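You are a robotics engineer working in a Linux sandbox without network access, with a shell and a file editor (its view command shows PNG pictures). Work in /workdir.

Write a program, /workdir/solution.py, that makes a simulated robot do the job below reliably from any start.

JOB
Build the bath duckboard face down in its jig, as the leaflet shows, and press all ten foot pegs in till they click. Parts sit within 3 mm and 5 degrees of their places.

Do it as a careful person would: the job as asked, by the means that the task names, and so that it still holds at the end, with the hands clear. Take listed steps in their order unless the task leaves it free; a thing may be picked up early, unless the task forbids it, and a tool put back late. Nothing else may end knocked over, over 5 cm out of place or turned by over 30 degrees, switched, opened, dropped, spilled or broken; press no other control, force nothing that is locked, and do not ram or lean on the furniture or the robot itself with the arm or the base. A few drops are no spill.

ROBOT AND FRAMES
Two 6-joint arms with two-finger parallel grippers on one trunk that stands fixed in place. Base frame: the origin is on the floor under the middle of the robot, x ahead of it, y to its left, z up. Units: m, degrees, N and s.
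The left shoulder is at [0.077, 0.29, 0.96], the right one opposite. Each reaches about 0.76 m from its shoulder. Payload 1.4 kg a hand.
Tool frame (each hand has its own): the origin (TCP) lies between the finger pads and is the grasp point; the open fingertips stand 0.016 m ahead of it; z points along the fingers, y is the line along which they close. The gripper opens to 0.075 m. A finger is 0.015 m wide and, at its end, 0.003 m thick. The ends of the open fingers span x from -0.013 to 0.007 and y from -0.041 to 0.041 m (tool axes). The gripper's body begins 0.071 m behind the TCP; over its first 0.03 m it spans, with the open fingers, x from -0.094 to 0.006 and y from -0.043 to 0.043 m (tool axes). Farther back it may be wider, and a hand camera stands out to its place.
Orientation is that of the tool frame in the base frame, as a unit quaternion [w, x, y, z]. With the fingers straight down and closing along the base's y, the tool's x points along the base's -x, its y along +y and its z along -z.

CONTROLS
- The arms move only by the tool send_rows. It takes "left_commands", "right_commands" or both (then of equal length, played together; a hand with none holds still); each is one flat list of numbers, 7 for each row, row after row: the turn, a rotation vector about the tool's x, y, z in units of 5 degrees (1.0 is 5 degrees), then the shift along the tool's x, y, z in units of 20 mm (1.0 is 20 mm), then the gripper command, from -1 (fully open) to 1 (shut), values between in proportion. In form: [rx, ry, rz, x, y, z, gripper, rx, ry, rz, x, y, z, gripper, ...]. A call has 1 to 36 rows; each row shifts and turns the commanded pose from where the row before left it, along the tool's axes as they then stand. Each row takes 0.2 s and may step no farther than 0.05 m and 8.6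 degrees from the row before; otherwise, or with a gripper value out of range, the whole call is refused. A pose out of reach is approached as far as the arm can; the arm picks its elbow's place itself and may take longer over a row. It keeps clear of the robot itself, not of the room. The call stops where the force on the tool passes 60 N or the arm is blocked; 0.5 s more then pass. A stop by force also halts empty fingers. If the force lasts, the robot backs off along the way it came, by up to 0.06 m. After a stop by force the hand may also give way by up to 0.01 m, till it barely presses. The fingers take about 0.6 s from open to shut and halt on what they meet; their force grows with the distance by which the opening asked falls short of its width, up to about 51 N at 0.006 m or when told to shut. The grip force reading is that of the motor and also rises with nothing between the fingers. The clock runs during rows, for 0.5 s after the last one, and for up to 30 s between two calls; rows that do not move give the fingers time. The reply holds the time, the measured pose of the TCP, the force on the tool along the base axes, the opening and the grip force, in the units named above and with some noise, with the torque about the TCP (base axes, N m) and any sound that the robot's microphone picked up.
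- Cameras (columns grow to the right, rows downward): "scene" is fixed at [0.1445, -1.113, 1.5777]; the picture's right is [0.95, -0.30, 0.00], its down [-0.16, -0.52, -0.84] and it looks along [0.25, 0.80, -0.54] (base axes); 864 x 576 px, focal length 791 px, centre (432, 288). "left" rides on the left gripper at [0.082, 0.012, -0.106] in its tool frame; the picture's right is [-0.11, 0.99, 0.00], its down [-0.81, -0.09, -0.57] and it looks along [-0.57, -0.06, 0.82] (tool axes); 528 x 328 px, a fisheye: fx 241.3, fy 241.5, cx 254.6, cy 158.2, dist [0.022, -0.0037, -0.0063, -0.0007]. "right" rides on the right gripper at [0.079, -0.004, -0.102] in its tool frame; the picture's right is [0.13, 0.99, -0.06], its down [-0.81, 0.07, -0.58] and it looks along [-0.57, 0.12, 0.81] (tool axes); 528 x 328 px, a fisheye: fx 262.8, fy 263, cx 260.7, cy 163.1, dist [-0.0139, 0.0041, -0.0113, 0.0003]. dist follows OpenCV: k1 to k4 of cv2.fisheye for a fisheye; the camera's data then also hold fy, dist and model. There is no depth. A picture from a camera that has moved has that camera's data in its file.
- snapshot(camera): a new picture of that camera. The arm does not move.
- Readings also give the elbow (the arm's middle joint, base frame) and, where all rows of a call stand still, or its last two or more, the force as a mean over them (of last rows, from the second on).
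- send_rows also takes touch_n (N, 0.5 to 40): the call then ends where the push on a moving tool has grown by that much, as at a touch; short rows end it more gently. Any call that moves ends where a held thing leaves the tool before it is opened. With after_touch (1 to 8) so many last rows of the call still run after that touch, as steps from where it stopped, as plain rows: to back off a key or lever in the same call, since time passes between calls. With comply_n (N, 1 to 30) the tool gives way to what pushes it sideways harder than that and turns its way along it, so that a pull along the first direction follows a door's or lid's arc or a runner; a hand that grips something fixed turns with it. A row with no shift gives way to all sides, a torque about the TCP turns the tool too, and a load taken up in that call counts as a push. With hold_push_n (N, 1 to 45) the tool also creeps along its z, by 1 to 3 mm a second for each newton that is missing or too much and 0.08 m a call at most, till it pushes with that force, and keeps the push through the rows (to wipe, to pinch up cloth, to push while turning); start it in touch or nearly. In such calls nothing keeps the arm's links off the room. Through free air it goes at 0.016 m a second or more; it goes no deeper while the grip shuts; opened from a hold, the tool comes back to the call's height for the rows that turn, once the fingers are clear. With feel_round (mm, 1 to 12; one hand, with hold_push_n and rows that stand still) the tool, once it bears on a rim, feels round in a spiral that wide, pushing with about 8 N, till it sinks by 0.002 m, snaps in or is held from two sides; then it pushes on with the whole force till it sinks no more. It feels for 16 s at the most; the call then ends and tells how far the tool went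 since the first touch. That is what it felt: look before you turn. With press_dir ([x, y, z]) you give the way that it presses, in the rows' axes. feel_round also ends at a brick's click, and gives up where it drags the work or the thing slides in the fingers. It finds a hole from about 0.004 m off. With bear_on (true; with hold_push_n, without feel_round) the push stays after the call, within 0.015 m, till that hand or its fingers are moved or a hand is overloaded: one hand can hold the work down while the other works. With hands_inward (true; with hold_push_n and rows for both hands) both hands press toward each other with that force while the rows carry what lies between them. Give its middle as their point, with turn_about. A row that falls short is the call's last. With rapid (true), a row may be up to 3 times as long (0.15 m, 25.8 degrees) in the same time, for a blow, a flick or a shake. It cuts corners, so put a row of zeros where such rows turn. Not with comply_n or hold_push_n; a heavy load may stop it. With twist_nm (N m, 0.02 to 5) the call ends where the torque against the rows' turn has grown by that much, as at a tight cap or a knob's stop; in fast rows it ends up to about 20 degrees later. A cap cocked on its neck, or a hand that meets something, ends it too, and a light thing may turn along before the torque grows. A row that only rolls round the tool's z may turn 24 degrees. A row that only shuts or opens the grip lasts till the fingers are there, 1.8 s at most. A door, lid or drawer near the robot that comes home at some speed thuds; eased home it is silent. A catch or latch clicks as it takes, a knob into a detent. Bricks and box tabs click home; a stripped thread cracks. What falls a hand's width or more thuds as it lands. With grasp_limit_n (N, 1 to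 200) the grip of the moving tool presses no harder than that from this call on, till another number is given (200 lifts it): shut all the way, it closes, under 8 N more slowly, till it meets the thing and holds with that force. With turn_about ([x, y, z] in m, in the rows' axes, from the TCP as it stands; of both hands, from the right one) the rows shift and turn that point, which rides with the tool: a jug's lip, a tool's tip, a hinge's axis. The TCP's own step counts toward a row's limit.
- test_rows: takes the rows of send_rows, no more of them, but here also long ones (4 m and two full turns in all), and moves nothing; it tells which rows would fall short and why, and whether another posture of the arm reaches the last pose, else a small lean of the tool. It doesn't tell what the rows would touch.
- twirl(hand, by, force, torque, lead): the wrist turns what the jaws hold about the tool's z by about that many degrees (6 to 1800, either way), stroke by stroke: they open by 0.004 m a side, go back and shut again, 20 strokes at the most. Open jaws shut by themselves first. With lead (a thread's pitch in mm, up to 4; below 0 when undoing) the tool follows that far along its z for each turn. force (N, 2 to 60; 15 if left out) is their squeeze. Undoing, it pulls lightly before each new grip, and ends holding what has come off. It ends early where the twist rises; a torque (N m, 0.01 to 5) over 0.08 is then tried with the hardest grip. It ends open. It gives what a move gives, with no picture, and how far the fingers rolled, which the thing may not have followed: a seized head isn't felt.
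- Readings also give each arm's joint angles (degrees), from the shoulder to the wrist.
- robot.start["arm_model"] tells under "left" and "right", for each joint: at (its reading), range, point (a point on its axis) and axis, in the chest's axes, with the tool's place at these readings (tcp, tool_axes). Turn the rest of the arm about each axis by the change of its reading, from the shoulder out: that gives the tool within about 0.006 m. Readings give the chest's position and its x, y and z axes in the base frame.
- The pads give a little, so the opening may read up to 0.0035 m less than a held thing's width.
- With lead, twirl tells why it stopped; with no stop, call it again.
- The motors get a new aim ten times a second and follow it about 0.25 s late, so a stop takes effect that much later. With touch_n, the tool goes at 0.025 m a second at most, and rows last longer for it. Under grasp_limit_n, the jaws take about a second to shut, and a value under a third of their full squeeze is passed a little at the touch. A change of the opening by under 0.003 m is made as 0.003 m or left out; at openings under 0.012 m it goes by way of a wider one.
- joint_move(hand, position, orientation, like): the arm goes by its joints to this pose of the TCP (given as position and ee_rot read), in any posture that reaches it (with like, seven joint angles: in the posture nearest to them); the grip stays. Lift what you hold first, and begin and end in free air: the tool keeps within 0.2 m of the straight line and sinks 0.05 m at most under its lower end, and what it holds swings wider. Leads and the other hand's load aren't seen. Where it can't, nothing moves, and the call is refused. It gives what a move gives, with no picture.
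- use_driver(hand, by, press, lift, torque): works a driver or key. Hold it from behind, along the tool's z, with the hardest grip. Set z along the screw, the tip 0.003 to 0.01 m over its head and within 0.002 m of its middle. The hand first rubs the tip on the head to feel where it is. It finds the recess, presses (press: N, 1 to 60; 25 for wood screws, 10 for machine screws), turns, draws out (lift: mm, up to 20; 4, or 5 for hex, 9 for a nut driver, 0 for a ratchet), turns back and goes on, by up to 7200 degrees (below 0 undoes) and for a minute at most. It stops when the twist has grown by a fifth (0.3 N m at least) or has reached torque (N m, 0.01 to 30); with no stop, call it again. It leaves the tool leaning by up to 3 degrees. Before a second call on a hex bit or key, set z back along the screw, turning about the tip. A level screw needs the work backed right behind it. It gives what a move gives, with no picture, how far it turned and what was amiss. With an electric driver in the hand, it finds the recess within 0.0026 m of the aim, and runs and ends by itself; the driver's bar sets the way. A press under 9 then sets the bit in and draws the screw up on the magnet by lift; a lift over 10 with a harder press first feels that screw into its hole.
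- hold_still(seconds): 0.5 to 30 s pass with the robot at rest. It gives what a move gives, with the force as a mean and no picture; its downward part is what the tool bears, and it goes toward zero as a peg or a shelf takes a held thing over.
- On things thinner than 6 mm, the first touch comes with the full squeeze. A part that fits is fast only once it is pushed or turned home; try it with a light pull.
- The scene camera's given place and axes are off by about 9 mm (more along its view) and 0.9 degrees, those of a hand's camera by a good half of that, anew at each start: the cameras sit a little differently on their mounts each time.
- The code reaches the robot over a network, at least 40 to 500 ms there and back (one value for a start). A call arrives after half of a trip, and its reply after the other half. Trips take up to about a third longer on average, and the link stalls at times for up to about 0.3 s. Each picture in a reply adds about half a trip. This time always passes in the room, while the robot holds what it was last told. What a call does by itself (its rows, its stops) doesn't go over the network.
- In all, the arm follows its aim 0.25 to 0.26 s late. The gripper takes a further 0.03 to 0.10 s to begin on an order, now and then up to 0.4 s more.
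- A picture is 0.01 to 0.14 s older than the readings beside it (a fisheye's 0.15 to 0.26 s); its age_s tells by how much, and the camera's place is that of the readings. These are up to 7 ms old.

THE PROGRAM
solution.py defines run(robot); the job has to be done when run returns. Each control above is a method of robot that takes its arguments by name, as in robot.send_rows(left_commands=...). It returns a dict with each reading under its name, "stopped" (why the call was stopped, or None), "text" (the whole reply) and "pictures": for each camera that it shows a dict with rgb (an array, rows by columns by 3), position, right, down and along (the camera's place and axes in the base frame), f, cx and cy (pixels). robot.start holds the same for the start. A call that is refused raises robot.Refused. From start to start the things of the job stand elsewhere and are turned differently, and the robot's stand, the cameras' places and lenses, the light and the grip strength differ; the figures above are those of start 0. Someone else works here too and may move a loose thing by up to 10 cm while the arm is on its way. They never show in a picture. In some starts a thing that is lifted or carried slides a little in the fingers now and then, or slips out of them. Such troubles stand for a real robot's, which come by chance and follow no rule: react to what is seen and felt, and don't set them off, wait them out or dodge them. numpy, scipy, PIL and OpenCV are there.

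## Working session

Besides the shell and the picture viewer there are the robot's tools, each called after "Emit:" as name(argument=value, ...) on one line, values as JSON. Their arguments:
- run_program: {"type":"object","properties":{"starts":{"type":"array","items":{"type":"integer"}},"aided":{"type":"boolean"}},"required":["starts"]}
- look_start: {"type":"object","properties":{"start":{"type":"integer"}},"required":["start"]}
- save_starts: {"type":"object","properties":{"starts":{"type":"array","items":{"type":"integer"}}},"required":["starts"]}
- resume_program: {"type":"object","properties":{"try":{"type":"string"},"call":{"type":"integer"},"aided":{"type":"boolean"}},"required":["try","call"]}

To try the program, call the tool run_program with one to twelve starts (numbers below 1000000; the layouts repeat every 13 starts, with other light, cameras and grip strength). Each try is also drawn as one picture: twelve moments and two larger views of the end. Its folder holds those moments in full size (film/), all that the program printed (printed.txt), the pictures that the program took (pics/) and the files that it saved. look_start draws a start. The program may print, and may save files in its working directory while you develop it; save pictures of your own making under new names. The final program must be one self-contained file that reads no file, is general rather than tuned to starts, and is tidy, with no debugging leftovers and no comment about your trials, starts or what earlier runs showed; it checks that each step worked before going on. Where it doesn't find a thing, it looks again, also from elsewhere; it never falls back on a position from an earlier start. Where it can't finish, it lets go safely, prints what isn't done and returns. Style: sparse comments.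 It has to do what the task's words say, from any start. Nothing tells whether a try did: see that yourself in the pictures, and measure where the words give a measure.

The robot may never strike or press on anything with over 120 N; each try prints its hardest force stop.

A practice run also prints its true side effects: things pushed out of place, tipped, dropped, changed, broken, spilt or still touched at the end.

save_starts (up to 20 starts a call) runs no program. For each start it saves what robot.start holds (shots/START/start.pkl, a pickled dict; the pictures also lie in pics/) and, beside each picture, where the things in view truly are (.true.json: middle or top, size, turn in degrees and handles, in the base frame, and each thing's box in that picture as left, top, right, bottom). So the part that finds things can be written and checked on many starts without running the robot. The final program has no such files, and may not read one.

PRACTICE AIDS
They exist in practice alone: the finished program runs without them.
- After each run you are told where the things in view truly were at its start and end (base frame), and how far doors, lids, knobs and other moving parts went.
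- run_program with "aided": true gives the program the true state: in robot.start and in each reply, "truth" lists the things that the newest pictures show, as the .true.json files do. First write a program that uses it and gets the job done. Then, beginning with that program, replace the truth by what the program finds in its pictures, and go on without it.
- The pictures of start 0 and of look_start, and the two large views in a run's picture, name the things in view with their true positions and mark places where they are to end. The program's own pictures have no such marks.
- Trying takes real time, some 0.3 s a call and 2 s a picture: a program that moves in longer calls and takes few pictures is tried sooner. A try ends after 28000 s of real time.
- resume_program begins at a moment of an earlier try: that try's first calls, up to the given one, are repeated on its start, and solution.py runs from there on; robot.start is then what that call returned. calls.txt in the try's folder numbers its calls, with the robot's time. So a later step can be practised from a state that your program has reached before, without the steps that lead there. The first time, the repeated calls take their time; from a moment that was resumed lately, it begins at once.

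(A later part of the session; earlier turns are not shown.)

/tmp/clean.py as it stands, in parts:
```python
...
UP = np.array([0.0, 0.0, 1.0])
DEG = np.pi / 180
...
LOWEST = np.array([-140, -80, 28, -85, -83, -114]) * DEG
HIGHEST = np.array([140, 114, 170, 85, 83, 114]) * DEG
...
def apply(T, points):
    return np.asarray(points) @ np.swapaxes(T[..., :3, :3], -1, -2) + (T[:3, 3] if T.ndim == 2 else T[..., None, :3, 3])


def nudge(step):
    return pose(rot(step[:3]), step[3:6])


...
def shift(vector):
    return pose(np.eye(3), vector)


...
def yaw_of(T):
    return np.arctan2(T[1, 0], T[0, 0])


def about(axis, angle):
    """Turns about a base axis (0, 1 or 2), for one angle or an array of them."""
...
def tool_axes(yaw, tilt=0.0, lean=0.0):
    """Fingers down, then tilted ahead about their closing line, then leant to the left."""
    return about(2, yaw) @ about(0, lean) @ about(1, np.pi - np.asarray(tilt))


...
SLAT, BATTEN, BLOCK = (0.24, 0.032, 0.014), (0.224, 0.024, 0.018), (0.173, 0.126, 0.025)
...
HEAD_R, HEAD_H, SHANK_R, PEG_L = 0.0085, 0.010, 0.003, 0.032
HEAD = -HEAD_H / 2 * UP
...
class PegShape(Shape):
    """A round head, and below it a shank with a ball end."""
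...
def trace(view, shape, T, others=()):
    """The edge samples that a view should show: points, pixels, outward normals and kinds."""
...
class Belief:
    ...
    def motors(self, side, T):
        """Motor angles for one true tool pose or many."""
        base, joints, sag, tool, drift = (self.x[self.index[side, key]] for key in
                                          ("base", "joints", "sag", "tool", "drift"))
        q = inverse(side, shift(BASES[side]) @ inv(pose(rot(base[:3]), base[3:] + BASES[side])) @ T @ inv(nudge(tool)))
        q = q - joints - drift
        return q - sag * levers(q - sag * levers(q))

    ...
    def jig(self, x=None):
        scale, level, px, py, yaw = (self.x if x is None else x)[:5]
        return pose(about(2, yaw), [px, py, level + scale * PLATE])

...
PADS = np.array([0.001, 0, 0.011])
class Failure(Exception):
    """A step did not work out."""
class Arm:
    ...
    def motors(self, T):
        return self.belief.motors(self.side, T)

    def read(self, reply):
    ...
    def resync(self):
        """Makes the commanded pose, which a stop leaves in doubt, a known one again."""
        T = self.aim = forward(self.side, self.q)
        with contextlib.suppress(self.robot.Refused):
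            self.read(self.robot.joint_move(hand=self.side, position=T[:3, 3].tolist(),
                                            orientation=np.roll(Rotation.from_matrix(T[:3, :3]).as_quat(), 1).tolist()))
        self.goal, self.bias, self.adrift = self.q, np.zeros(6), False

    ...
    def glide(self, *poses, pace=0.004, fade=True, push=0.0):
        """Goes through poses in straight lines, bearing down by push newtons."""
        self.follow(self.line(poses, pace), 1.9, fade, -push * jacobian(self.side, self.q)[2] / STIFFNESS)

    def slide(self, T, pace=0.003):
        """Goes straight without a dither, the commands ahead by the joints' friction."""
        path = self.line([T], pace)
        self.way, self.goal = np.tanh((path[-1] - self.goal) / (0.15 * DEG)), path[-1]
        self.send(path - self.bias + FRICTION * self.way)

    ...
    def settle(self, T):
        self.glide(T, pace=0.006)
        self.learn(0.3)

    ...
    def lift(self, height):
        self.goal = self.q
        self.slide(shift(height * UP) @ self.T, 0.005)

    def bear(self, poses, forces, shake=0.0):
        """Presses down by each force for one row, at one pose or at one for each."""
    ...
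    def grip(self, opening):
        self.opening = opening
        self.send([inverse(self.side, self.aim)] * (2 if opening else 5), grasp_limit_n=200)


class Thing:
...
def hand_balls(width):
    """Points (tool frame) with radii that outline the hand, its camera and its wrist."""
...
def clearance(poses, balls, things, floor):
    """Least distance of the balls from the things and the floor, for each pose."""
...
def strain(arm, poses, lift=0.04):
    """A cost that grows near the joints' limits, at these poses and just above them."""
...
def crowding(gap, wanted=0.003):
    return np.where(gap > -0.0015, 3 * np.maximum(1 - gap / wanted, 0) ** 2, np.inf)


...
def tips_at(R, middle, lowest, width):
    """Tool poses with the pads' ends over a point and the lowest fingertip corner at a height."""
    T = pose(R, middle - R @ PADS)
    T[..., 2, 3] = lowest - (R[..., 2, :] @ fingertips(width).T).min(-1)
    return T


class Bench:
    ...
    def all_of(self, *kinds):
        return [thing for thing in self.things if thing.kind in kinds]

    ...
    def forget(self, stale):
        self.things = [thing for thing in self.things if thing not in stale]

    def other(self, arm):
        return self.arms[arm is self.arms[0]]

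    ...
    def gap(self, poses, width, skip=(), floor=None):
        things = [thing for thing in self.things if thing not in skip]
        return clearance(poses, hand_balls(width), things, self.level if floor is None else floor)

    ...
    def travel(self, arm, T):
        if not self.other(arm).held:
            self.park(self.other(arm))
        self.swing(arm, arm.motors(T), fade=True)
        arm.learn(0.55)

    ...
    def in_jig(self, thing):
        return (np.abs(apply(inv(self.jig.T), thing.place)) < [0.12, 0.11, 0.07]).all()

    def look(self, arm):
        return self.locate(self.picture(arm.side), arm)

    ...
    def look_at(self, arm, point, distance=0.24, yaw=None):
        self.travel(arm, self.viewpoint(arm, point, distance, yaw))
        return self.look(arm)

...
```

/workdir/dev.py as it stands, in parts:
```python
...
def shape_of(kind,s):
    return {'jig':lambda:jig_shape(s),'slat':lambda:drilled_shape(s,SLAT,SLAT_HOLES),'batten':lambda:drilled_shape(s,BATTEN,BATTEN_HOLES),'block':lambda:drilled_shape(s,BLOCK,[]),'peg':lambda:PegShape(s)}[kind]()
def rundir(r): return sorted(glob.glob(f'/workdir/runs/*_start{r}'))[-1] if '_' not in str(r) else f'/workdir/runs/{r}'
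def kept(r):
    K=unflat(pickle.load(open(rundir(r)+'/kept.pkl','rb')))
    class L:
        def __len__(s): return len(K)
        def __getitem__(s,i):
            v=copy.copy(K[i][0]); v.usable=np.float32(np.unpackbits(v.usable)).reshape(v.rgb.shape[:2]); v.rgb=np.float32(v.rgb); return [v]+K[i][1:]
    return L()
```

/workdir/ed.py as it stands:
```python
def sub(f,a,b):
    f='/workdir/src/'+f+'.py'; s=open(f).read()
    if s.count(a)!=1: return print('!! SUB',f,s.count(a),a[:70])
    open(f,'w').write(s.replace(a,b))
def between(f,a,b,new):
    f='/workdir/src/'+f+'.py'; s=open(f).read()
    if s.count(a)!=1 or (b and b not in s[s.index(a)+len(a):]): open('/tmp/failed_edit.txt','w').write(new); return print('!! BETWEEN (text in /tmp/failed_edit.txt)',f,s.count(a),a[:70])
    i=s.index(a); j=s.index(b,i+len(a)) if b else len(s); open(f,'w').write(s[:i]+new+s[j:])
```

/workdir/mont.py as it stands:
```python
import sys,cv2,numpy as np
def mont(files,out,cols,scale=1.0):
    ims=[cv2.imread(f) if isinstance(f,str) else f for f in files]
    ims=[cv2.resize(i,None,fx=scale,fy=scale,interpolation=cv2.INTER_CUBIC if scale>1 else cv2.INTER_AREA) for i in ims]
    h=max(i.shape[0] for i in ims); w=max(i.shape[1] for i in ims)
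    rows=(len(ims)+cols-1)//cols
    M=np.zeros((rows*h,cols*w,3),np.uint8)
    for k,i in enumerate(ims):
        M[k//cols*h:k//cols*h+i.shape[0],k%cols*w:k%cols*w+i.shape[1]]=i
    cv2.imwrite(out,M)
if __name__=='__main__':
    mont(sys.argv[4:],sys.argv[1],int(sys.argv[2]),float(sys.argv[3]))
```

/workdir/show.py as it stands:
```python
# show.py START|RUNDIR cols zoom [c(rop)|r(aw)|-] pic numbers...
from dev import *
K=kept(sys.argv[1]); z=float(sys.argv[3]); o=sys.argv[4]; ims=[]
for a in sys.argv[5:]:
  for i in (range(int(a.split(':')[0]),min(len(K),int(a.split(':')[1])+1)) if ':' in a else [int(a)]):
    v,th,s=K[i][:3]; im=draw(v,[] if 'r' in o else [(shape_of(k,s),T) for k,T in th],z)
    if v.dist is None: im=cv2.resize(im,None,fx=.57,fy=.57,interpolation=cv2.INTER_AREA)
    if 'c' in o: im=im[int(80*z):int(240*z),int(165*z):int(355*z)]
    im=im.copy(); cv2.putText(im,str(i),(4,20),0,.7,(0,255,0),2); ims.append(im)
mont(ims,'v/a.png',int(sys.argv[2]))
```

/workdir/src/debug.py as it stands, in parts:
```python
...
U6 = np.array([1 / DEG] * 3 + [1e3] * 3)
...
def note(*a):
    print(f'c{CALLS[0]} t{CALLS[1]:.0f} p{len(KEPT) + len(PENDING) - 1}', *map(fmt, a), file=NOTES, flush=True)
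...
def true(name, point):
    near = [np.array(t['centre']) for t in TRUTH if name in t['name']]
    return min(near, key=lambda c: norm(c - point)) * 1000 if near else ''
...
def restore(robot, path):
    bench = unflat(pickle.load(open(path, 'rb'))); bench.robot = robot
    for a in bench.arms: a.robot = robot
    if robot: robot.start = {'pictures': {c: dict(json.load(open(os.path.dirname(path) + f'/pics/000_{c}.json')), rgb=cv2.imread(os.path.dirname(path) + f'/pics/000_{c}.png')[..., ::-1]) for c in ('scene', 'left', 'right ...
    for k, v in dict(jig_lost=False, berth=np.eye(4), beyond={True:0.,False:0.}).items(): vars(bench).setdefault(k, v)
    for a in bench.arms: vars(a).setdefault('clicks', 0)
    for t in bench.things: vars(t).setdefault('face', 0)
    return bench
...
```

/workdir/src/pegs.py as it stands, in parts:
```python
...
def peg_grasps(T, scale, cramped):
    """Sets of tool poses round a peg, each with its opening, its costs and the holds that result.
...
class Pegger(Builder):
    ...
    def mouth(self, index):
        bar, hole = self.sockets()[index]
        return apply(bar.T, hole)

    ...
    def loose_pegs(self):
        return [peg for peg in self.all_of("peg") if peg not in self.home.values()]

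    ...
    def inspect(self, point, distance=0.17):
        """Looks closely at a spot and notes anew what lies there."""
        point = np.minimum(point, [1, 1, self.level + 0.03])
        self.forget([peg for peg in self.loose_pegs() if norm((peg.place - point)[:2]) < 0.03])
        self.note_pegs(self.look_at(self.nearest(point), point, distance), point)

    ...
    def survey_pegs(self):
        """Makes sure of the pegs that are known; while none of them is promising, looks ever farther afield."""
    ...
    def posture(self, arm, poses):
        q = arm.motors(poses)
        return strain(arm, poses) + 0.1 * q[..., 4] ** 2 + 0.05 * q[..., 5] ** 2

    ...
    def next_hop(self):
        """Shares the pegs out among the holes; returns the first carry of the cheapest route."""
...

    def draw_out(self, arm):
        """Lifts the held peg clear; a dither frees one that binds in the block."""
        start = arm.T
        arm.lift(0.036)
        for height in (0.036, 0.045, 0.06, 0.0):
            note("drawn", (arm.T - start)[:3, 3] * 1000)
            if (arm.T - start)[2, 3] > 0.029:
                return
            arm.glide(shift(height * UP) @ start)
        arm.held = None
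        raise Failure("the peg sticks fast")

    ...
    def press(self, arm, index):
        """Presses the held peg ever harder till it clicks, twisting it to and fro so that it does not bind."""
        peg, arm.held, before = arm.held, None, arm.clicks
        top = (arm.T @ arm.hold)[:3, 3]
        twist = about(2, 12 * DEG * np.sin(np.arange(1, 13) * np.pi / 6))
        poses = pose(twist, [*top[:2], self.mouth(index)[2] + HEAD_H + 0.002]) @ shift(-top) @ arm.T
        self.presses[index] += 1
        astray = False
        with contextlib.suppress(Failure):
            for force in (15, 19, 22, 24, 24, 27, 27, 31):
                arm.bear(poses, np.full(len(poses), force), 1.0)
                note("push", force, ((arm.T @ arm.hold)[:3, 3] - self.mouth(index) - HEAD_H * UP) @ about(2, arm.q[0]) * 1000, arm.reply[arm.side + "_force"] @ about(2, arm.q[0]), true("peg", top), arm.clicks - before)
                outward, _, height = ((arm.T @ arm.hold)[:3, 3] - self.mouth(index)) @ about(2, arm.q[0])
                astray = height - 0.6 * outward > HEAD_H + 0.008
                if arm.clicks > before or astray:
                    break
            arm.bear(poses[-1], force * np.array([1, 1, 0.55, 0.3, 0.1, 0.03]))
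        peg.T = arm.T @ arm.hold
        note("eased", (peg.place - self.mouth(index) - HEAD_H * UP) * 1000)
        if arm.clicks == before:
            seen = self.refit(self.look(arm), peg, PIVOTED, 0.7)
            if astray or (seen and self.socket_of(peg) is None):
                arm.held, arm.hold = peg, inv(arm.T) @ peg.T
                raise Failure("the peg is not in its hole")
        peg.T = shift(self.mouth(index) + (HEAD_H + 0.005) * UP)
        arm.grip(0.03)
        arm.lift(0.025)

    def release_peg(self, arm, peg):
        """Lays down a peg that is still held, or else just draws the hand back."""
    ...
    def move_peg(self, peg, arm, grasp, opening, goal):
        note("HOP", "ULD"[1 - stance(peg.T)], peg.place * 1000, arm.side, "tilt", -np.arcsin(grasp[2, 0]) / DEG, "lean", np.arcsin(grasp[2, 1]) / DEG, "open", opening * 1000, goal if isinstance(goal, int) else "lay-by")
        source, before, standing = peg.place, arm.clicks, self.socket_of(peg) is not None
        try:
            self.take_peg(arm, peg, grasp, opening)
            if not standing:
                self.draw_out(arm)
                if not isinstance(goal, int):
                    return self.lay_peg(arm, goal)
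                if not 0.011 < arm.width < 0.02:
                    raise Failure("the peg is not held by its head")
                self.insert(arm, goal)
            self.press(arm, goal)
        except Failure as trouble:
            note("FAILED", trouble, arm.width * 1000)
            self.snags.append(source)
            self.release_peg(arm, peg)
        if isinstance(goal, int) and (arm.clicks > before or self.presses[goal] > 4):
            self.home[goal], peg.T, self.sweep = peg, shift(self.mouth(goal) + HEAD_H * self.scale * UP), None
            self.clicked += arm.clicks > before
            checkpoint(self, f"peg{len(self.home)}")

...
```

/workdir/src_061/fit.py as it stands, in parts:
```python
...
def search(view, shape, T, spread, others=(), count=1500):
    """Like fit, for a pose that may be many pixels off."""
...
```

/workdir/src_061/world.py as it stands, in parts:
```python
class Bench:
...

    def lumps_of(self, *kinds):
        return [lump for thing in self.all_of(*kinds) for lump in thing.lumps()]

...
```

```bash
cd /workdir && cat > t95.py <<'E'
from dev import *
j=restore(None,'runs/062_start221/peg9.pkl')
K=kept('062_start221')
for i in (123,124,125,126,176):
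    v,th,s,lev,arms=K[i]; B=[T for k,T in th if k=='block'][0]; P=[T for k,T in th if k=='peg' and T[1,3]<-.25]
    print(i,'scale',round(s,3),'level',round(lev,4),'block',B[:3,3],round(yaw_of(B)/DEG,1),'half',np.array(BLOCK)*s/2)
    for T in P: print('  head in block',apply(inv(B)@T,HEAD)*1000,-(inv(B)@T)[:3,2])
v,th,s,lev,arms=K[124]
p=j.loose_pegs()[0]; p.T=[T for k,T in th if k=='peg' and T[1,3]<-.25][0]; blk=j.all_of('block')[0]; blk.T=[T for k,T in th if k=='block'][0]
arm=j.arms[1]
for poses,opening,costs,holds in peg_grasps(p.T,j.scale,True):
    s=j.posture(arm,poses); a=np.isfinite(s); print(opening,len(poses),a.sum())
    if a.any():
        g=j.gap(poses[a],opening,[],min(apply(p.T,HEAD)[2]-HEAD_R,j.level)-.004)
        gb=clearance(poses[a],hand_balls(opening),[blk],0)
        tot=costs[a]+s[a]+crowding(g+.0015,.0055)*2
        for k in list(np.argsort(-g)[:3])+list(np.argsort(tot)[:2]):
            T=poses[a][k]; print('  gap %.1f block %.1f cost %.1f post %.1f tot %.1f'%(g[k]*1e3,gb[k]*1e3,costs[a][k],s[a][k],tot[k]),'z',T[:3,2].round(2),'y',T[:3,1].round(2),'q',(arm.motors(T)/DEG).round(),'pads',(apply(inv(blk.T)@T,PADS)*1e3).round(1))
for yaw in (0,90,180):
  for tilt in range(0,45,5):
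    R=about(1,-tilt*DEG)@tool_axes(yaw*DEG,0.)
    T=tips_at(R,apply(p.T,HEAD),j.level+.01,0.03); print(yaw,tilt,R[:,2].round(2),(arm.motors(T)/DEG).round(),strain(arm,T).round(1))
print(LOWEST/DEG,HIGHEST/DEG)
E
python t95.py
```

```text
123 scale 0.973 level 0.7527 block [ 0.5282 -0.289   0.7769] 2.4 half [0.0841 0.0613 0.0122]
  head in block [ 94.9032 -15.1441 -17.209 ] [-0.095  -0.9955 -0.0008]
124 scale 0.973 level 0.7527 block [ 0.5267 -0.2873  0.7766] 2.4 half [0.0841 0.0613 0.0122]
  head in block [ 94.3684 -20.3873 -19.0447] [-0.257  -0.9488 -0.1834]
125 scale 0.973 level 0.7527 block [ 0.5267 -0.2873  0.7766] 2.4 half [0.0841 0.0613 0.0122]
  head in block [ 94.3684 -20.3873 -19.0447] [-0.257  -0.9488 -0.1834]
126 scale 0.973 level 0.7527 block [ 0.5272 -0.2889  0.7766] 2.4 half [0.0841 0.0613 0.0122]
  head in block [ 95.6839 -19.3033 -19.5048] [-0.2528 -0.9462 -0.202 ]
176 scale 0.973 level 0.7527 block [ 0.5279 -0.2887  0.7764] 2.2 half [0.0842 0.0613 0.0122]
  head in block [ 95.1265 -18.9655 -19.3036] [-0.2485 -0.9461 -0.2076]
0.032 3354 933
  gap -5.8 block -5.8 cost 13.4 post 0.3 tot inf z [ 0.38  0.76 -0.52] y [-0.67  0.62  0.41] q [-15.  75.  45.  39.  57. -41.] pads [ 98.2 -21.4 -13.7]
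  gap -7.5 block -7.5 cost 5.4 post 0.9 tot inf z [ 0.34  0.65 -0.68] y [-0.71  0.65  0.28] q [-11.  75.  39.  48.  46. -47.] pads [ 98.2 -21.4 -15.4]
  gap -7.7 block -7.7 cost 13.2 post 0.2 tot inf z [ 0.38  0.76 -0.52] y [-0.67  0.62  0.41] q [-15.  74.  48.  38.  57. -41.] pads [ 94.4 -20.4 -13.7]
  gap -12.4 block -12.4 cost 1.4 post 0.8 tot inf z [ 0.24  0.53 -0.81] y [ 0.97 -0.22  0.14] q [-15.  79.  38.  55.  36.  85.] pads [ 94.4 -20.4 -17.6]
  gap -13.3 block -13.3 cost 1.6 post 0.5 tot inf z [ 0.24  0.53 -0.81] y [ 0.97 -0.22  0.14] q [-15.  77.  42.  53.  36.  85.] pads [ 90.5 -19.3 -17.6]
0.046 3960 856
  gap -0.5 block -0.5 cost 8.7 post 1.0 tot 13.7 z [ 0.37  0.48 -0.79] y [-0.27  0.87  0.41] q [-11.  73.  40.  47.  34. -18.] pads [ 95.4 -31.9 -10.3]
  gap -0.5 block -0.5 cost 9.2 post 0.0 tot 13.3 z [ 0.41 -0.45 -0.79] y [ 0.2   0.89 -0.41] q [  6.  67.  53.  35. -29.   4.] pads [ 95.4 -31.9 -10.3]
  gap -0.8 block -0.8 cost 8.8 post 0.0 tot 13.5 z [ 0.45  0.49 -0.75] y [-0.27  0.87  0.41] q [-12.  66.  56.  32.  36. -16.] pads [ 95.4 -31.9 -10.1]
  gap -0.5 block -0.5 cost 9.2 post 0.0 tot 13.3 z [ 0.41 -0.45 -0.79] y [ 0.2   0.89 -0.41] q [  6.  67.  53.  35. -29.   4.] pads [ 95.4 -31.9 -10.3]
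  gap -0.8 block -0.8 cost 8.8 post 0.0 tot 13.5 z [ 0.45  0.49 -0.75] y [-0.27  0.87  0.41] q [-12.  66.  56.  32.  36. -16.] pads [ 95.4 -31.9 -10.1]
0.02 4680 1160
  gap -7.3 block -7.3 cost 4.6 post 1.4 tot inf z [ 0.31  0.5  -0.81] y [-0.73  0.67  0.14] q [ -9.  74.  38.  52.  34. -52.] pads [ 94.4 -35.7 -15.5]
  gap -7.4 block -7.4 cost 6.9 post 1.2 tot inf z [ 0.34  0.65 -0.68] y [-0.71  0.65  0.28] q [-13.  76.  38.  50.  46. -49.] pads [ 94.4 -35.7 -14.1]
  gap -7.7 block -7.7 cost 14.9 post 0.5 tot inf z [ 0.38  0.76 -0.52] y [-0.67  0.62  0.41] q [-16.  76.  42.  43.  58. -43.] pads [ 94.4 -35.7 -13.1]
  gap -12.9 block -12.9 cost 2.9 post 1.1 tot inf z [ 0.24  0.53 -0.81] y [ 0.97 -0.22  0.14] q [-17.  80.  36.  57.  36.  83.] pads [ 90.5 -34.6 -15.5]
  gap -12.9 block -12.9 cost 3.1 post 0.6 tot inf z [ 0.24  0.53 -0.81] y [ 0.97 -0.22  0.14] q [-17.  78.  40.  55.  36.  83.] pads [ 86.7 -33.6 -15.5]
0.026 3960 837
  gap 3.9 block 3.9 cost 9.2 post 0.1 tot 9.3 z [ 0.41 -0.45 -0.79] y [ 0.2   0.89 -0.41] q [  7.  68.  49.  39. -29.   5.] pads [ 98.2 -21.4  -3.3]
  gap 3.5 block 3.7 cost 8.7 post 1.1 tot 9.9 z [ 0.37  0.48 -0.79] y [-0.27  0.87  0.41] q [-10.  73.  39.  47.  34. -17.] pads [ 98.2 -21.4  -3.3]
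  gap 3.0 block 3.0 cost 5.8 post 1.2 tot 7.2 z [ 0.36 -0.34 -0.87] y [ 0.21  0.94 -0.28] q [  5.  71.  39.  48. -21.   8.] pads [ 98.2 -21.4  -4.9]
  gap 1.6 block 1.6 cost 3.0 post 0.0 tot 4.2 z [ 0.42  0.02 -0.91] y [-0.04  1.    0.  ] q [-1. 64. 54. 36.  2. -5.] pads [ 98.2 -21.4  -8.2]
  gap 1.7 block 1.7 cost 3.5 post 0.2 tot 4.8 z [ 0.38 -0.22 -0.9 ] y [ 0.22  0.97 -0.14] q [  2.  67.  47.  42. -13.   8.] pads [ 98.2 -21.4  -6.5]
0 0 [ 0.  0. -1.] [-1. 85. 13. 81.  1. -3.] inf
0 5 [ 0.09  0.   -1.  ] [-1. 84. 13. 77.  1. -3.] inf
0 10 [ 0.17  0.   -0.98] [-1. 84. 13. 72.  1. -3.] inf
0 15 [ 0.26  0.   -0.97] [-1. 83. 13. 67.  1. -3.] inf
0 20 [ 0.34  0.   -0.94] [-1. 70. 40. 48.  1. -3.] 1.1
0 25 [ 0.42  0.   -0.91] [-1. 62. 57. 35.  1. -3.] 0.0
0 30 [ 0.5   0.   -0.87] [-1. 57. 68. 23.  1. -3.] 0.0
0 35 [ 0.57  0.   -0.82] [-1. 54. 78. 13.  1. -3.] 0.0
0 40 [ 0.64  0.   -0.77] [-1. 51. 86.  2.  1. -3.] 0.0
90 0 [ 0.  0. -1.] [  3.  84.  13.  82.   1. -89.] inf
90 5 [ 0.09  0.   -1.  ] [  4.  84.  13.  77.   1. -89.] inf
90 10 [ 0.17  0.   -0.98] [  4.  72.  38.  60.   0. -88.] 1.6
90 15 [ 0.26  0.   -0.97] [  4.  64.  55.  46.   0. -88.] 0.0
90 20 [ 0.34  0.   -0.94] [  4.  58.  66.  34.  -0. -88.] 0.0
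90 25 [ 0.42  0.   -0.91] [  4.  54.  76.  24.  -1. -88.] 0.0
90 30 [ 0.5   0.   -0.87] [  4.  52.  84.  14.  -1. -89.] 0.0
90 35 [ 0.57  0.   -0.82] [  4.  50.  91.   4.  -2. -89.] 0.0
90 40 [ 0.64  0.   -0.77] [  5.  48.  97.  -6.  -2. -89.] 0.0
180 0 [-0.  0. -1.] [ -1.  71.  40.  69.   1. 177.] inf
180 5 [ 0.09  0.   -1.  ] [ -1.  63.  56.  55.   1. 177.] inf
180 10 [ 0.17  0.   -0.98] [ -1.  58.  68.  44.   1. 177.] inf
180 15 [ 0.26  0.   -0.97] [ -1.  54.  77.  33.   1. 177.] inf
180 20 [ 0.34  0.   -0.94] [ -1.  51.  85.  23.   1. 177.] inf
180 25 [ 0.42  0.   -0.91] [ -1.  49.  92.  12.   1. 177.] inf
180 30 [ 0.5   0.   -0.87] [ -1.  48.  99.   2.   1. 177.] inf
180 35 [ 0.57  0.   -0.82] [ -1.  48. 104.  -8.   1. 177.] inf
180 40 [ 0.64  0.   -0.77] [ -1.  49. 108. -18.   1. 177.] inf
[-140.  -80.   28.  -85.  -83. -114.] [140. 114. 170.  85.  83. 114.]
```

```bash
cd /workdir && cat src/fit.py; cat > t96.py <<'E'
from dev import *
import re
rng=np.random.default_rng(0); R=[]
for run in ['062_start219','062_start221','062_start215','062_start220','061_start5204','061_start18205','058_start202']:
    K=kept(run); pics=sorted({int(l.split()[2][1:]) for l in open(rundir(run)+'/notes.txt') if l.split()[3:4]==['try']})
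    if '219' in run: pics=[p for p in pics if p<102]+[102]
    if '5204' in run: pics+=[110]
    for i in pics:
        v,th,s,lev,arms=K[i]
        if v.dist is None: continue
        things=[Thing(k,shape_of(k,s),T) for k,T in th]
        tcp=min((a[0][:3,3] for a in arms.values()),key=lambda p:norm(p-v.T[:3,3]))
        bar=min((t for t in things if t.kind=='batten'),key=lambda b:norm(b.place-tcp)); others=[t for t in things if t is not bar]
        T0=v.T.copy(); row=[]
        for dz in (0,0,0.008,0.02):
            v.T=shift(dz*UP)@T0@nudge(rng.normal(size=6)*[.4*DEG,.4*DEG,.4*DEG,.001,.001,.001])
            f=search(v,bar.shape,bar.T,[0.3,0.3,0.3,1.5,1.5,1],others,300); row+=[f.support,f.count,f.step[5]*1e3]
        R.append(row)
R=np.array(R); print(len(R))
for k,n in enumerate(('0','0','8','20')):
    print(n,*[np.percentile(R[:,3*k+m],[0,2,10,50,90,98,100]).round(2) for m in range(3)])
E
python t96.py
```

```text
Fit = collections.namedtuple("Fit", "T step information support count")


def merit(found):
    return found.count * found.support


def trace(view, shape, T, others=()):
    """The edge samples that a view should show: points, pixels, outward normals and kinds."""
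    eye = view.T[:3, 3]
    point, tangent, outward, kind = shape.outline(apply(inv(T), eye))
    uv, ahead, beside = view.project(apply(T, np.stack([point, point + 1e-4 * tangent, point + 1e-4 * outward])))
    normal = unit(ahead - uv + 1e-12)[:, ::-1] * [1, -1]
    normal *= np.sign((normal * (beside - uv)).sum(1))[:, None]
    keep = sample(view.usable, uv) > 0.99
    for other in others:
        if keep.any():
            back = inv(other.T)
            keep[keep] = ~other.shape.hides(apply(back, eye), apply(back @ T, point[keep]), [0.0005, 0.0005, -0.001])
    return point[keep], uv[keep], normal[keep], kind[keep]


def edge_offsets(view, uv, normal, kind, reach):
    """How far along each normal the picture has an edge of that kind, and whether it has one."""
    steps = np.arange(-reach - 1, reach + 1.01, 0.5)
    line = uv[:, None] + normal[:, None] * steps[:, None]
    profile = sample(view.rgb, line)
    slope, steps = profile[:, 2:] - profile[:, :-2], steps[2:-2]
    slope = np.where(kind[:, None] == ANY, np.sqrt((slope ** 2).mean(2)), kind[:, None] * slope.mean(2))
    before, here, after = slope[:, :-2], slope[:, 1:-1], slope[:, 2:]
    peak = (here >= after) & (here > before) & (here > view.faintest) & (sample(view.usable, line[:, 2:-2]) > 0.5)
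    best = np.arange(len(uv)), (peak * here * np.exp(-(steps / reach) ** 2)).argmax(1)
    curve = np.minimum(before[best] - 2 * here[best] + after[best], -1e-6)
    return (steps[best[1]] + 0.25 * (before[best] - after[best]) / curve) * peak[best], peak[best]


def covariance(spread):
    spread = np.asarray(spread, float)
    return spread if spread.ndim == 2 else np.diag((spread * ([DEG] * 3 + [0.001] * 3)) ** 2)


def fit(view, shape, T, spread, others=(), reaches=(5, 4, 3, 2, 2), step=np.zeros(6)):
    """Moves a shape onto its edges in a view; spread is the doubt about T (degrees and mm, own axes)."""
    prior = inv(covariance(spread))
    for reach in reaches:
        point, uv, normal, kind = trace(view, shape, T @ nudge(step), others)
        if len(point) < 8:
            return Fit(T, np.zeros(6), np.zeros((6, 6)), 0.0, 0)
        offset, found = edge_offsets(view, uv, normal, kind, reach)
        turned = point @ rot(step[:3]).T
        moved = view.project(apply(T, turned + step[3:] + 1e-5 * np.eye(3)[:, None]))
        slope = ((moved - uv) * normal).sum(2).T / 1e-5
        J, change = np.c_[np.cross(turned, slope), slope], np.zeros(6)
        for width in (0.6, 0.4, 0.25, 0.25):
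            weight = found / (1 + ((offset - J @ change) / (width * reach)) ** 2) ** 2 / 0.7 ** 2
            information = (J.T * weight) @ J
            change = np.linalg.solve(information + prior, (J.T * weight) @ offset - prior @ step)
        step = step + change
    agree = found & (np.abs(offset - J @ change) < 0.9)
    return Fit(T @ nudge(step), step, information, agree.mean(), int(agree.sum()))


def search(view, shape, T, spread, others=(), count=1500):
    """Like fit, for a pose that may be many pixels off."""
    soft = cv2.GaussianBlur(np.log(view.rgb.mean(2) + 10), (0, 0), 1.8)
    slope = np.dstack([cv2.Sobel(soft, cv2.CV_32F, 1, 0), cv2.Sobel(soft, cv2.CV_32F, 0, 1)])
    slope *= (view.usable / (norm(slope, axis=2) + 0.4))[..., None]
    point, _, normal, kind = trace(view, shape, T, others)
    if len(point) < 8:
        return fit(view, shape, T, spread, others)
    rng = np.random.default_rng(0)
    some = rng.permutation(len(point))[:120]
    root = np.linalg.cholesky(covariance(spread))

    def scores(steps):
        moved = point[some] @ Rotation.from_rotvec(-steps[:, :3]).as_matrix() + steps[:, None, 3:]
        match = (sample(slope, view.project(apply(T, moved))) * normal[some]).sum(2)
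        return np.where(kind[some] == ANY, np.abs(match), kind[some] * match).mean(1)

    steps = 1.2 * rng.normal(size=(count, 6)) @ root.T
    fits = [fit(view, shape, T, spread, others)]
    for step in steps[np.argsort(-scores(steps))[:4]]:
        for shrink in (0.3, 0.15):
            near = step + shrink * np.r_[np.zeros((1, 6)), rng.normal(size=(150, 6))] @ root.T
            step = near[scores(near).argmax()]
        fits.append(fit(view, shape, T, spread, others, step=step))
    return max(fits, key=merit)
78
0 [0.75 0.77 0.84 0.95 0.99 1.   1.  ] [28.   29.54 36.   54.   82.3  94.   95.  ] [-2.84 -2.57 -1.24  0.05  1.47  2.15  2.39]
0 [0.74 0.75 0.84 0.96 0.99 1.   1.  ] [27.   30.   34.   54.   82.3  92.92 96.  ] [-3.68 -2.72 -1.2   0.21  1.38  2.78  3.02]
8 [0.17 0.2  0.26 0.36 0.8  0.89 0.92] [ 9.   9.  11.7 22.  50.9 67.3 76. ] [-4.94 -2.58 -1.41  0.22  4.1   5.51  6.32]
20 [0.19 0.2  0.23 0.32 0.44 0.56 0.61] [ 6.    7.54 10.   18.   29.   36.46 39.  ] [-3.01 -2.23 -1.46 -0.1   1.01  1.8   2.74]
```

```bash
cd /workdir && python show.py 061_start5204 2 2 r 109 110; grep -n "jig\", \"block\"" src/{world,job,pegs}.py
```

```text
src/world.py:181:        others = [other for other in self.all_of("jig", "block", "slat", "batten", "peg") if other is not thing]
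src/pegs.py:92:        shape, things = PegShape(self.scale), self.all_of("jig", "block", "slat", "batten")
src/pegs.py:197:        others = [thing for thing in self.all_of("jig", "block", "slat", "batten", "peg") if thing is not peg]
```

View /workdir/v/a.png

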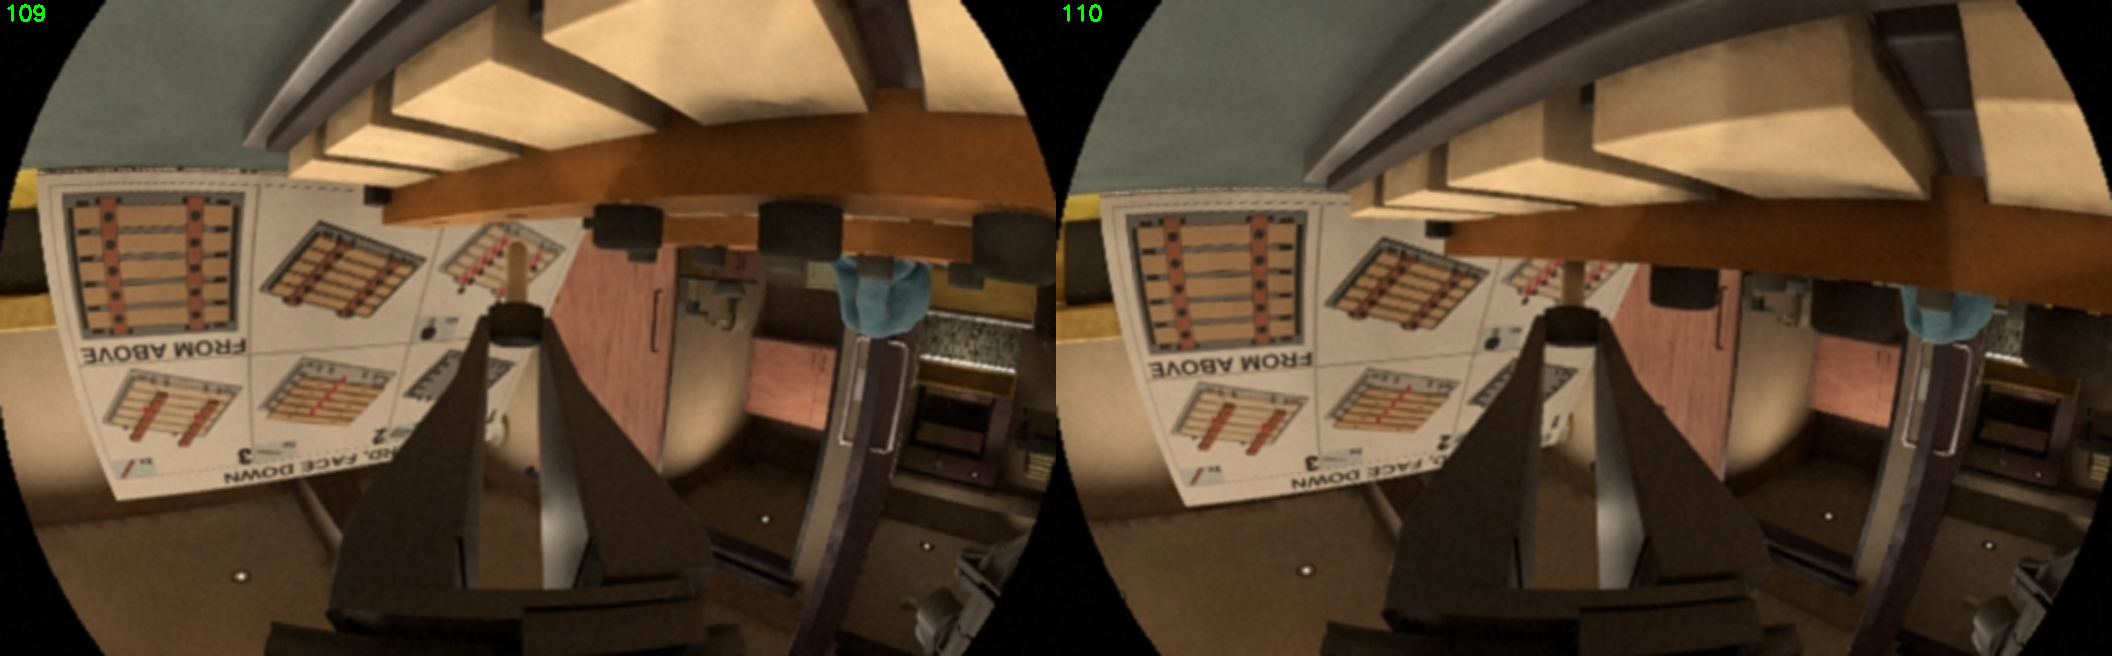

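```bash
cd /workdir && cp -r src src_062 && cat > e20.py <<'E'
from ed import *
sub('world','''        others = [other for other in self.all_of("jig", "block", "slat", "batten", "peg") if other is not thing]
''','''        others = self.screens(thing)
''')
sub('world','''    def lumps_of(self''','''    def screens(self, thing=None):
        """What may hide a thing."""
        return [other for other in self.things if other.kind != "furniture" and other is not thing]

    def lumps_of(self''')
sub('pegs','PegShape(self.scale), self.all_of("jig", "block", "slat", "batten")','PegShape(self.scale), self.all_of("jig", "block", "slat", "batten")')
sub('pegs','''        others = [thing for thing in self.all_of("jig", "block", "slat", "batten", "peg") if thing is not peg]
        shown, whole = (len(trace(view, peg.shape, peg.T, screens)[0]) for screens in (others, ()))
''','''        shown, whole = (len(trace(view, peg.shape, peg.T, screens)[0]) for screens in (self.screens(peg), ()))
''')
sub('pegs','''    def draw_out(self, arm):
        """Lifts the held peg clear; a dither frees one that binds in the block."""
        start = arm.T
        arm.lift(0.036)
''','''    def board_moved(self, arm):
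        bar = min(self.all_of("batten"), key=lambda bar: norm(bar.place - arm.T[:3, 3]))
        found = search(self.look(arm), bar.shape, bar.T, [0.3, 0.3, 0.3, 1.5, 1.5, 1], self.screens(bar), 300)
        note("board", found.support, found.count, found.step * U6)
        return 0 < found.support < min(0.65, found.count / 20)

    def draw_out(self, arm):
        """Lifts the held peg clear, unless the board comes up with it; a dither frees one that binds in the block."""
        start = arm.T
        for height in (0.013, 0.026) if self.in_jig(arm.held) else ():
            arm.lift(height - (arm.T - start)[2, 3])
            if self.board_moved(arm):
                arm.held = None
                arm.glide(start, push=3)
                raise Failure("the peg is fast in the board")
        arm.lift(0.036 - (arm.T - start)[2, 3])
''')
sub('pegs','''        self.presses[index] += 1
        astray = False
        with contextlib.suppress(Failure):
''','''        self.presses[index] += 1

        def offset():
            return ((arm.T @ arm.hold)[:3, 3] - self.mouth(index) - HEAD_H * UP) @ about(2, arm.q[0])

        with contextlib.suppress(Failure):
''')
between('pegs','''                note("push", force''','''        peg.T = arm.T @ arm.hold
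        note("eased"''','''                note("push", force, offset() * 1000, arm.reply[arm.side + "_force"] @ about(2, arm.q[0]), true("peg", top), arm.clicks - before)
                # The arm bends inward and down under load, so the peg's height shows well only once it is eased.
                if arm.clicks > before or force == 31 or offset() @ [-0.6, 0, 1] > 0.008:
                    arm.bear(poses[-1], force * np.array([1, 1, 0.55, 0.3, 0.1, 0.03]))
                    if arm.clicks > before or (astray := offset()[2] > 0.0105):
                        break
''')
sub('pegs','''        self.presses[index] += 1

''','''        self.presses[index] += 1
        astray = False

''')
E
python e20.py; cat ed.py; sed -n '/def press(/,/def release_peg/p' src/pegs.py | cut -c1-170; grep -n "Thing(" src/{find,world,job,pegs}.py; sed -n 415,422p runs/062_start219/calls.txt | cut -c1-200
```

```text
def sub(f,a,b):
    f='/workdir/src/'+f+'.py'; s=open(f).read()
    if s.count(a)!=1: return print('!! SUB',f,s.count(a),a[:70])
    open(f,'w').write(s.replace(a,b))
def between(f,a,b,new):
    f='/workdir/src/'+f+'.py'; s=open(f).read()
    if s.count(a)!=1 or (b and b not in s[s.index(a)+len(a):]): open('/tmp/failed_edit.txt','w').write(new); return print('!! BETWEEN (text in /tmp/failed_edit.txt)',f,s.count(a),a[:70])
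    i=s.index(a); j=s.index(b,i+len(a)) if b else len(s); open(f,'w').write(s[:i]+new+s[j:])
    def press(self, arm, index):
        """Presses the held peg ever harder till it clicks, twisting it to and fro so that it does not bind."""
        peg, arm.held, before = arm.held, None, arm.clicks
        top = (arm.T @ arm.hold)[:3, 3]
        twist = about(2, 12 * DEG * np.sin(np.arange(1, 13) * np.pi / 6))
        poses = pose(twist, [*top[:2], self.mouth(index)[2] + HEAD_H + 0.002]) @ shift(-top) @ arm.T
        self.presses[index] += 1
        astray = False

        def offset():
            return ((arm.T @ arm.hold)[:3, 3] - self.mouth(index) - HEAD_H * UP) @ about(2, arm.q[0])

        with contextlib.suppress(Failure):
            for force in (15, 19, 22, 24, 24, 27, 27, 31):
                arm.bear(poses, np.full(len(poses), force), 1.0)
                note("push", force, offset() * 1000, arm.reply[arm.side + "_force"] @ about(2, arm.q[0]), true("peg", top), arm.clicks - before)
                # The arm bends inward and down under load, so the peg's height shows well only once it is eased.
                if arm.clicks > before or force == 31 or offset() @ [-0.6, 0, 1] > 0.008:
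                    arm.bear(poses[-1], force * np.array([1, 1, 0.55, 0.3, 0.1, 0.03]))
                    if arm.clicks > before or (astray := offset()[2] > 0.0105):
                        break
        peg.T = arm.T @ arm.hold
        note("eased", (peg.place - self.mouth(index) - HEAD_H * UP) * 1000)
        if arm.clicks == before:
            seen = self.refit(self.look(arm), peg, PIVOTED, 0.7)
            if astray or (seen and self.socket_of(peg) is None):
                arm.held, arm.hold = peg, inv(arm.T) @ peg.T
                raise Failure("the peg is not in its hole")
        peg.T = shift(self.mouth(index) + (HEAD_H + 0.005) * UP)
        arm.grip(0.03)
        arm.lift(0.025)

    def release_peg(self, arm, peg):
src/world.py:54:            load = np.concatenate(Thing("load", arm.held.shape, arm.hold).lumps())
src/world.py:248:                    self.jig = Thing("jig", None, found.T)
src/job.py:60:            bar = Thing(kind, bar_shape(self.scale, kind), found.T)
src/job.py:72:            self.things.append(Thing("block", drilled_shape(self.scale, BLOCK, []), T))
src/job.py:84:                return Thing(kind, bar_shape(self.scale, kind, face), found.T, face, found.support)
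src/job.py:231:        turned = Thing(bar.kind, bar_shape(self.scale, bar.kind, face), giver.T @ giver.hold @ flank(bar), face)
src/job.py:311:                corners = np.concatenate(Thing("load", arm.held.shape, arm.T @ arm.hold).lumps())
src/pegs.py:96:            peg = Thing("peg", shape, settled(found.T))
src/pegs.py:148:            if opening > 0.04 and self.in_jig(Thing("peg", None, T)):
415 1345.3 s send_rows
416 1347.1 s send_rows
417 1349.1 s send_rows
418 1352.7 s send_rows
419 1355.0 s send_rows
420 1355.3 s snapshot
421 1358.0 s send_rows
422 1361.2 s send_rows
```

```bash
cd /workdir && cat > e21.py <<'E'
from ed import *
sub('pegs','def press(self, arm, index):','def press(self, arm, index, standing):')
sub('pegs','''                    if arm.clicks > before or (astray := offset()[2] > 0.0105):
''','''                    astray = offset()[2] > 0.0105 and not standing
                    if arm.clicks > before or astray:
''')
sub('pegs','self.press(arm, goal)','self.press(arm, goal, standing)')
E
python e21.py; cat > src/x27.py <<'E'


def run(robot):
    start = robot.start
    first = start["clock"] < 1400
    job = restore(robot, '/workdir/runs/062_start219/peg7.pkl' if first else '/workdir/runs/062_start221/peg9.pkl')
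    if first:
        for arm in job.arms:
            arm.read(start)
            arm.resync()
        arm = job.arms[0]
        arm.opening = 0
        peg = Thing("peg", PegShape(job.scale), shift(job.mouth(1) + 0.018 * UP))
        job.forget(job.loose_pegs())
        job.things.append(peg)
        job.look(arm)
        arm.held, arm.hold = peg, inv(arm.T) @ peg.T
        job.release_peg(arm, peg)
        with contextlib.suppress(Failure):
            job.survey_pegs()
            job.move_peg(*job.next_hop())
        job.look_at(arm, job.jig.place)
        print(job.clicked)
        return
    arm = job.arms[1]
    job.inspect(apply(job.loose_pegs()[0].T, 2 * HEAD))
    peg = job.loose_pegs()[0]
    block = job.all_of("block")[0]
    R = tool_axes(yaw_of(block.T), 25 * DEG)
    for dy, aside, opening in ((0.045, 0.004, 0.026), (0.045, 0.010, 0.026), (0.045, 0.016, 0.026), (-0.011, 0.008, 0.046)):
        T = tips_at(R, apply(peg.T, HEAD) + block.T[:3, :3] @ [aside, dy, 0], job.level, opening)
        arm.opening = opening
        job.travel(arm, shift(0.042 * UP) @ T)
        job.look(arm)
        arm.settle(shift(0.03 * UP) @ T)
        for low in (0.024, 0.018, 0.012, 0.006, 0.0, -0.004):
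            arm.slide(shift(low * UP) @ T)
            note("low", aside * 1000, low * 1000, (arm.T - shift(low * UP) @ T)[:3, 3] * 1000, (arm.q - arm.goal) / DEG, "corner", apply(inv(block.T) @ arm.T, [0.007, 0, 0.016]) * 1000)
        job.look(arm)
        arm.grip(0)
        note("closed", arm.width * 1000)
        arm.lift(0.045)
        note("lifted", arm.width * 1000)
    job.look(arm)
E
./build.sh src/x27.py; grep -n "def tool_axes" -A4 src/kin.py; grep CHECKPOINT runs/062_start219/notes.txt
```

```text
86:def tool_axes(yaw, tilt=0.0, lean=0.0):
87-    """Fingers down, then tilted ahead about their closing line, then leant to the left."""
88-    return about(2, yaw) @ about(0, lean) @ about(1, np.pi - np.asarray(tilt))
89-
90-
c128 t404 p47 CHECKPOINT slat
c158 t487 p58 CHECKPOINT batten
c197 t614 p69 CHECKPOINT peg1
c217 t673 p72 CHECKPOINT peg2
c234 t727 p75 CHECKPOINT peg3
c252 t786 p78 CHECKPOINT peg4
c271 t851 p81 CHECKPOINT peg5
c331 t1073 p90 CHECKPOINT peg6
c368 t1198 p95 CHECKPOINT peg7
```

Emit:
resume_program(try="062_start219", call=419)

```text
start 219: the program ran to its end; ended at 1447 s after 31 calls; force stops 0; side effects: none; picture: runs/063_start219/film.png
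truly, at the start (base frame, m): duckboard jig middle [0.513, 0.11, 0.754], turned -90.0 degrees; cypress slat middle [0.521, 0.273, 0.746], turned 178.0 degrees; cypress slat middle [0.449, 0.328, 0.746], turned 3.0 degrees; cypress slat middle [0.503, 0.381, 0.746], turned -177.0 degrees; cypress slat middle [0.494, 0.437, 0.746], turned -174.0 degrees; cypress slat middle [0.498, 0.492, 0.746], turned -177.0 degrees; notched batten middle [0.469, -0.082, 0.748], turned -78.0 degrees; notched batten middle [0.34, 0.07, 0.74], turned 23.0 degrees; foot peg middle [0.437, -0.18, 0.758], turned -90.0 degrees; foot peg middle [0.439, -0.223, 0.758], turned -69.0 degrees; foot peg middle [0.441, -0.267, 0.758], turned 131.0 degrees; foot peg middle [0.48, -0.178, 0.758], turned -31.0 degrees; foot peg middle [0.482, -0.221, 0.758], turned -50.0 degrees; foot peg middle [0.484, -0.265, 0.758], turned 131.0 degrees; foot peg middle [0.632, -0.178, 0.747], turned -160.0 degrees; foot peg middle [0.654, -0.128, 0.747], turned 144.0 degrees
truly, at the end (base frame, m): duckboard jig middle [0.51, 0.111, 0.754], turned -90.0 degrees; cypress slat middle [0.51, 0.11, 0.755], turned 90.0 degrees; cypress slat middle [0.588, 0.111, 0.755], turned 90.0 degrees; cypress slat middle [0.471, 0.111, 0.755], turned 90.0 degrees; cypress slat middle [0.549, 0.111, 0.755], turned -90.0 degrees; cypress slat middle [0.432, 0.11, 0.755], turned 90.0 degrees; notched batten middle [0.509, 0.171, 0.766], turned -90.0 degrees; notched batten middle [0.51, 0.05, 0.766], turned 90.0 degrees; foot peg middle [0.588, 0.171, 0.769], turned -50.0 degrees; foot peg middle [0.471, 0.05, 0.77], turned -50.0 degrees; foot peg middle [0.549, 0.05, 0.77], turned 156.0 degrees; foot peg middle [0.484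, -0.188, 0.779], turned -31.0 degrees; foot peg middle [0.432, 0.05, 0.77], turned -26.0 degrees; foot peg middle [0.51, 0.05, 0.77], turned 161.0 degrees; foot peg middle [0.47, 0.171, 0.772], turned 131.0 degrees; foot peg middle [0.549, 0.171, 0.77], turned 138.0 degrees
7
```

Emit:
resume_program(try="062_start221", call=478)

```text
start 221: the program ran to its end; ended at 1553 s after 54 calls; force stops 0; side effects: none; picture: runs/064_start221/film.png
truly, at the start (base frame, m): duckboard jig middle [0.567, 0.061, 0.767], turned -85.0 degrees; cypress slat middle [0.37, 0.131, 0.751], turned -92.0 degrees; cypress slat middle [0.555, 0.273, 0.759], turned 180.0 degrees; cypress slat middle [0.533, 0.326, 0.759], turned 177.0 degrees; cypress slat middle [0.528, 0.405, 0.759], turned -180.0 degrees; cypress slat middle [0.534, 0.454, 0.759], turned -178.0 degrees; notched batten middle [0.54, -0.126, 0.761], turned 86.0 degrees; notched batten middle [0.46, -0.178, 0.761], turned -88.0 degrees; foot peg middle [0.464, -0.247, 0.772], turned -90.0 degrees; foot peg middle [0.466, -0.292, 0.772], turned 45.0 degrees; foot peg middle [0.467, -0.338, 0.772], turned -88.0 degrees; foot peg middle [0.509, -0.245, 0.772], turned 10.0 degrees; foot peg middle [0.51, -0.291, 0.772], turned -132.0 degrees; foot peg middle [0.512, -0.336, 0.772], turned 178.0 degrees; foot peg middle [0.664, -0.231, 0.76], turned 123.0 degrees; foot peg middle [0.629, -0.313, 0.76], turned -100.0 degrees
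truly, at the end (base frame, m): duckboard jig middle [0.566, 0.061, 0.767], turned -85.0 degrees; cypress slat middle [0.647, 0.069, 0.769], turned -85.0 degrees; cypress slat middle [0.484, 0.053, 0.769], turned 95.0 degrees; cypress slat middle [0.525, 0.057, 0.769], turned 95.0 degrees; cypress slat middle [0.606, 0.065, 0.769], turned 95.0 degrees; cypress slat middle [0.566, 0.061, 0.769], turned 95.0 degrees; notched batten middle [0.56, 0.124, 0.78], turned -85.0 degrees; notched batten middle [0.571, -0.002, 0.78], turned -85.0 degrees; foot peg middle [0.519, 0.12, 0.784], turned -61.0 degrees; foot peg middle [0.612, 0.002, 0.784], turned 69.0 degrees; foot peg middle [0.49, -0.009, 0.784], turned -58.0 degrees; foot peg middle [0.479, 0.116, 0.784], turned 45.0 degrees; foot peg middle [0.572, -0.002, 0.784], turned -102.0 degrees; foot peg middle [0.531, -0.006, 0.784], turned -154.0 degrees; foot peg middle [0.641, 0.131, 0.783], turned 174.0 degrees; foot peg middle [0.628, -0.313, 0.76], turned 176.0 degrees
```

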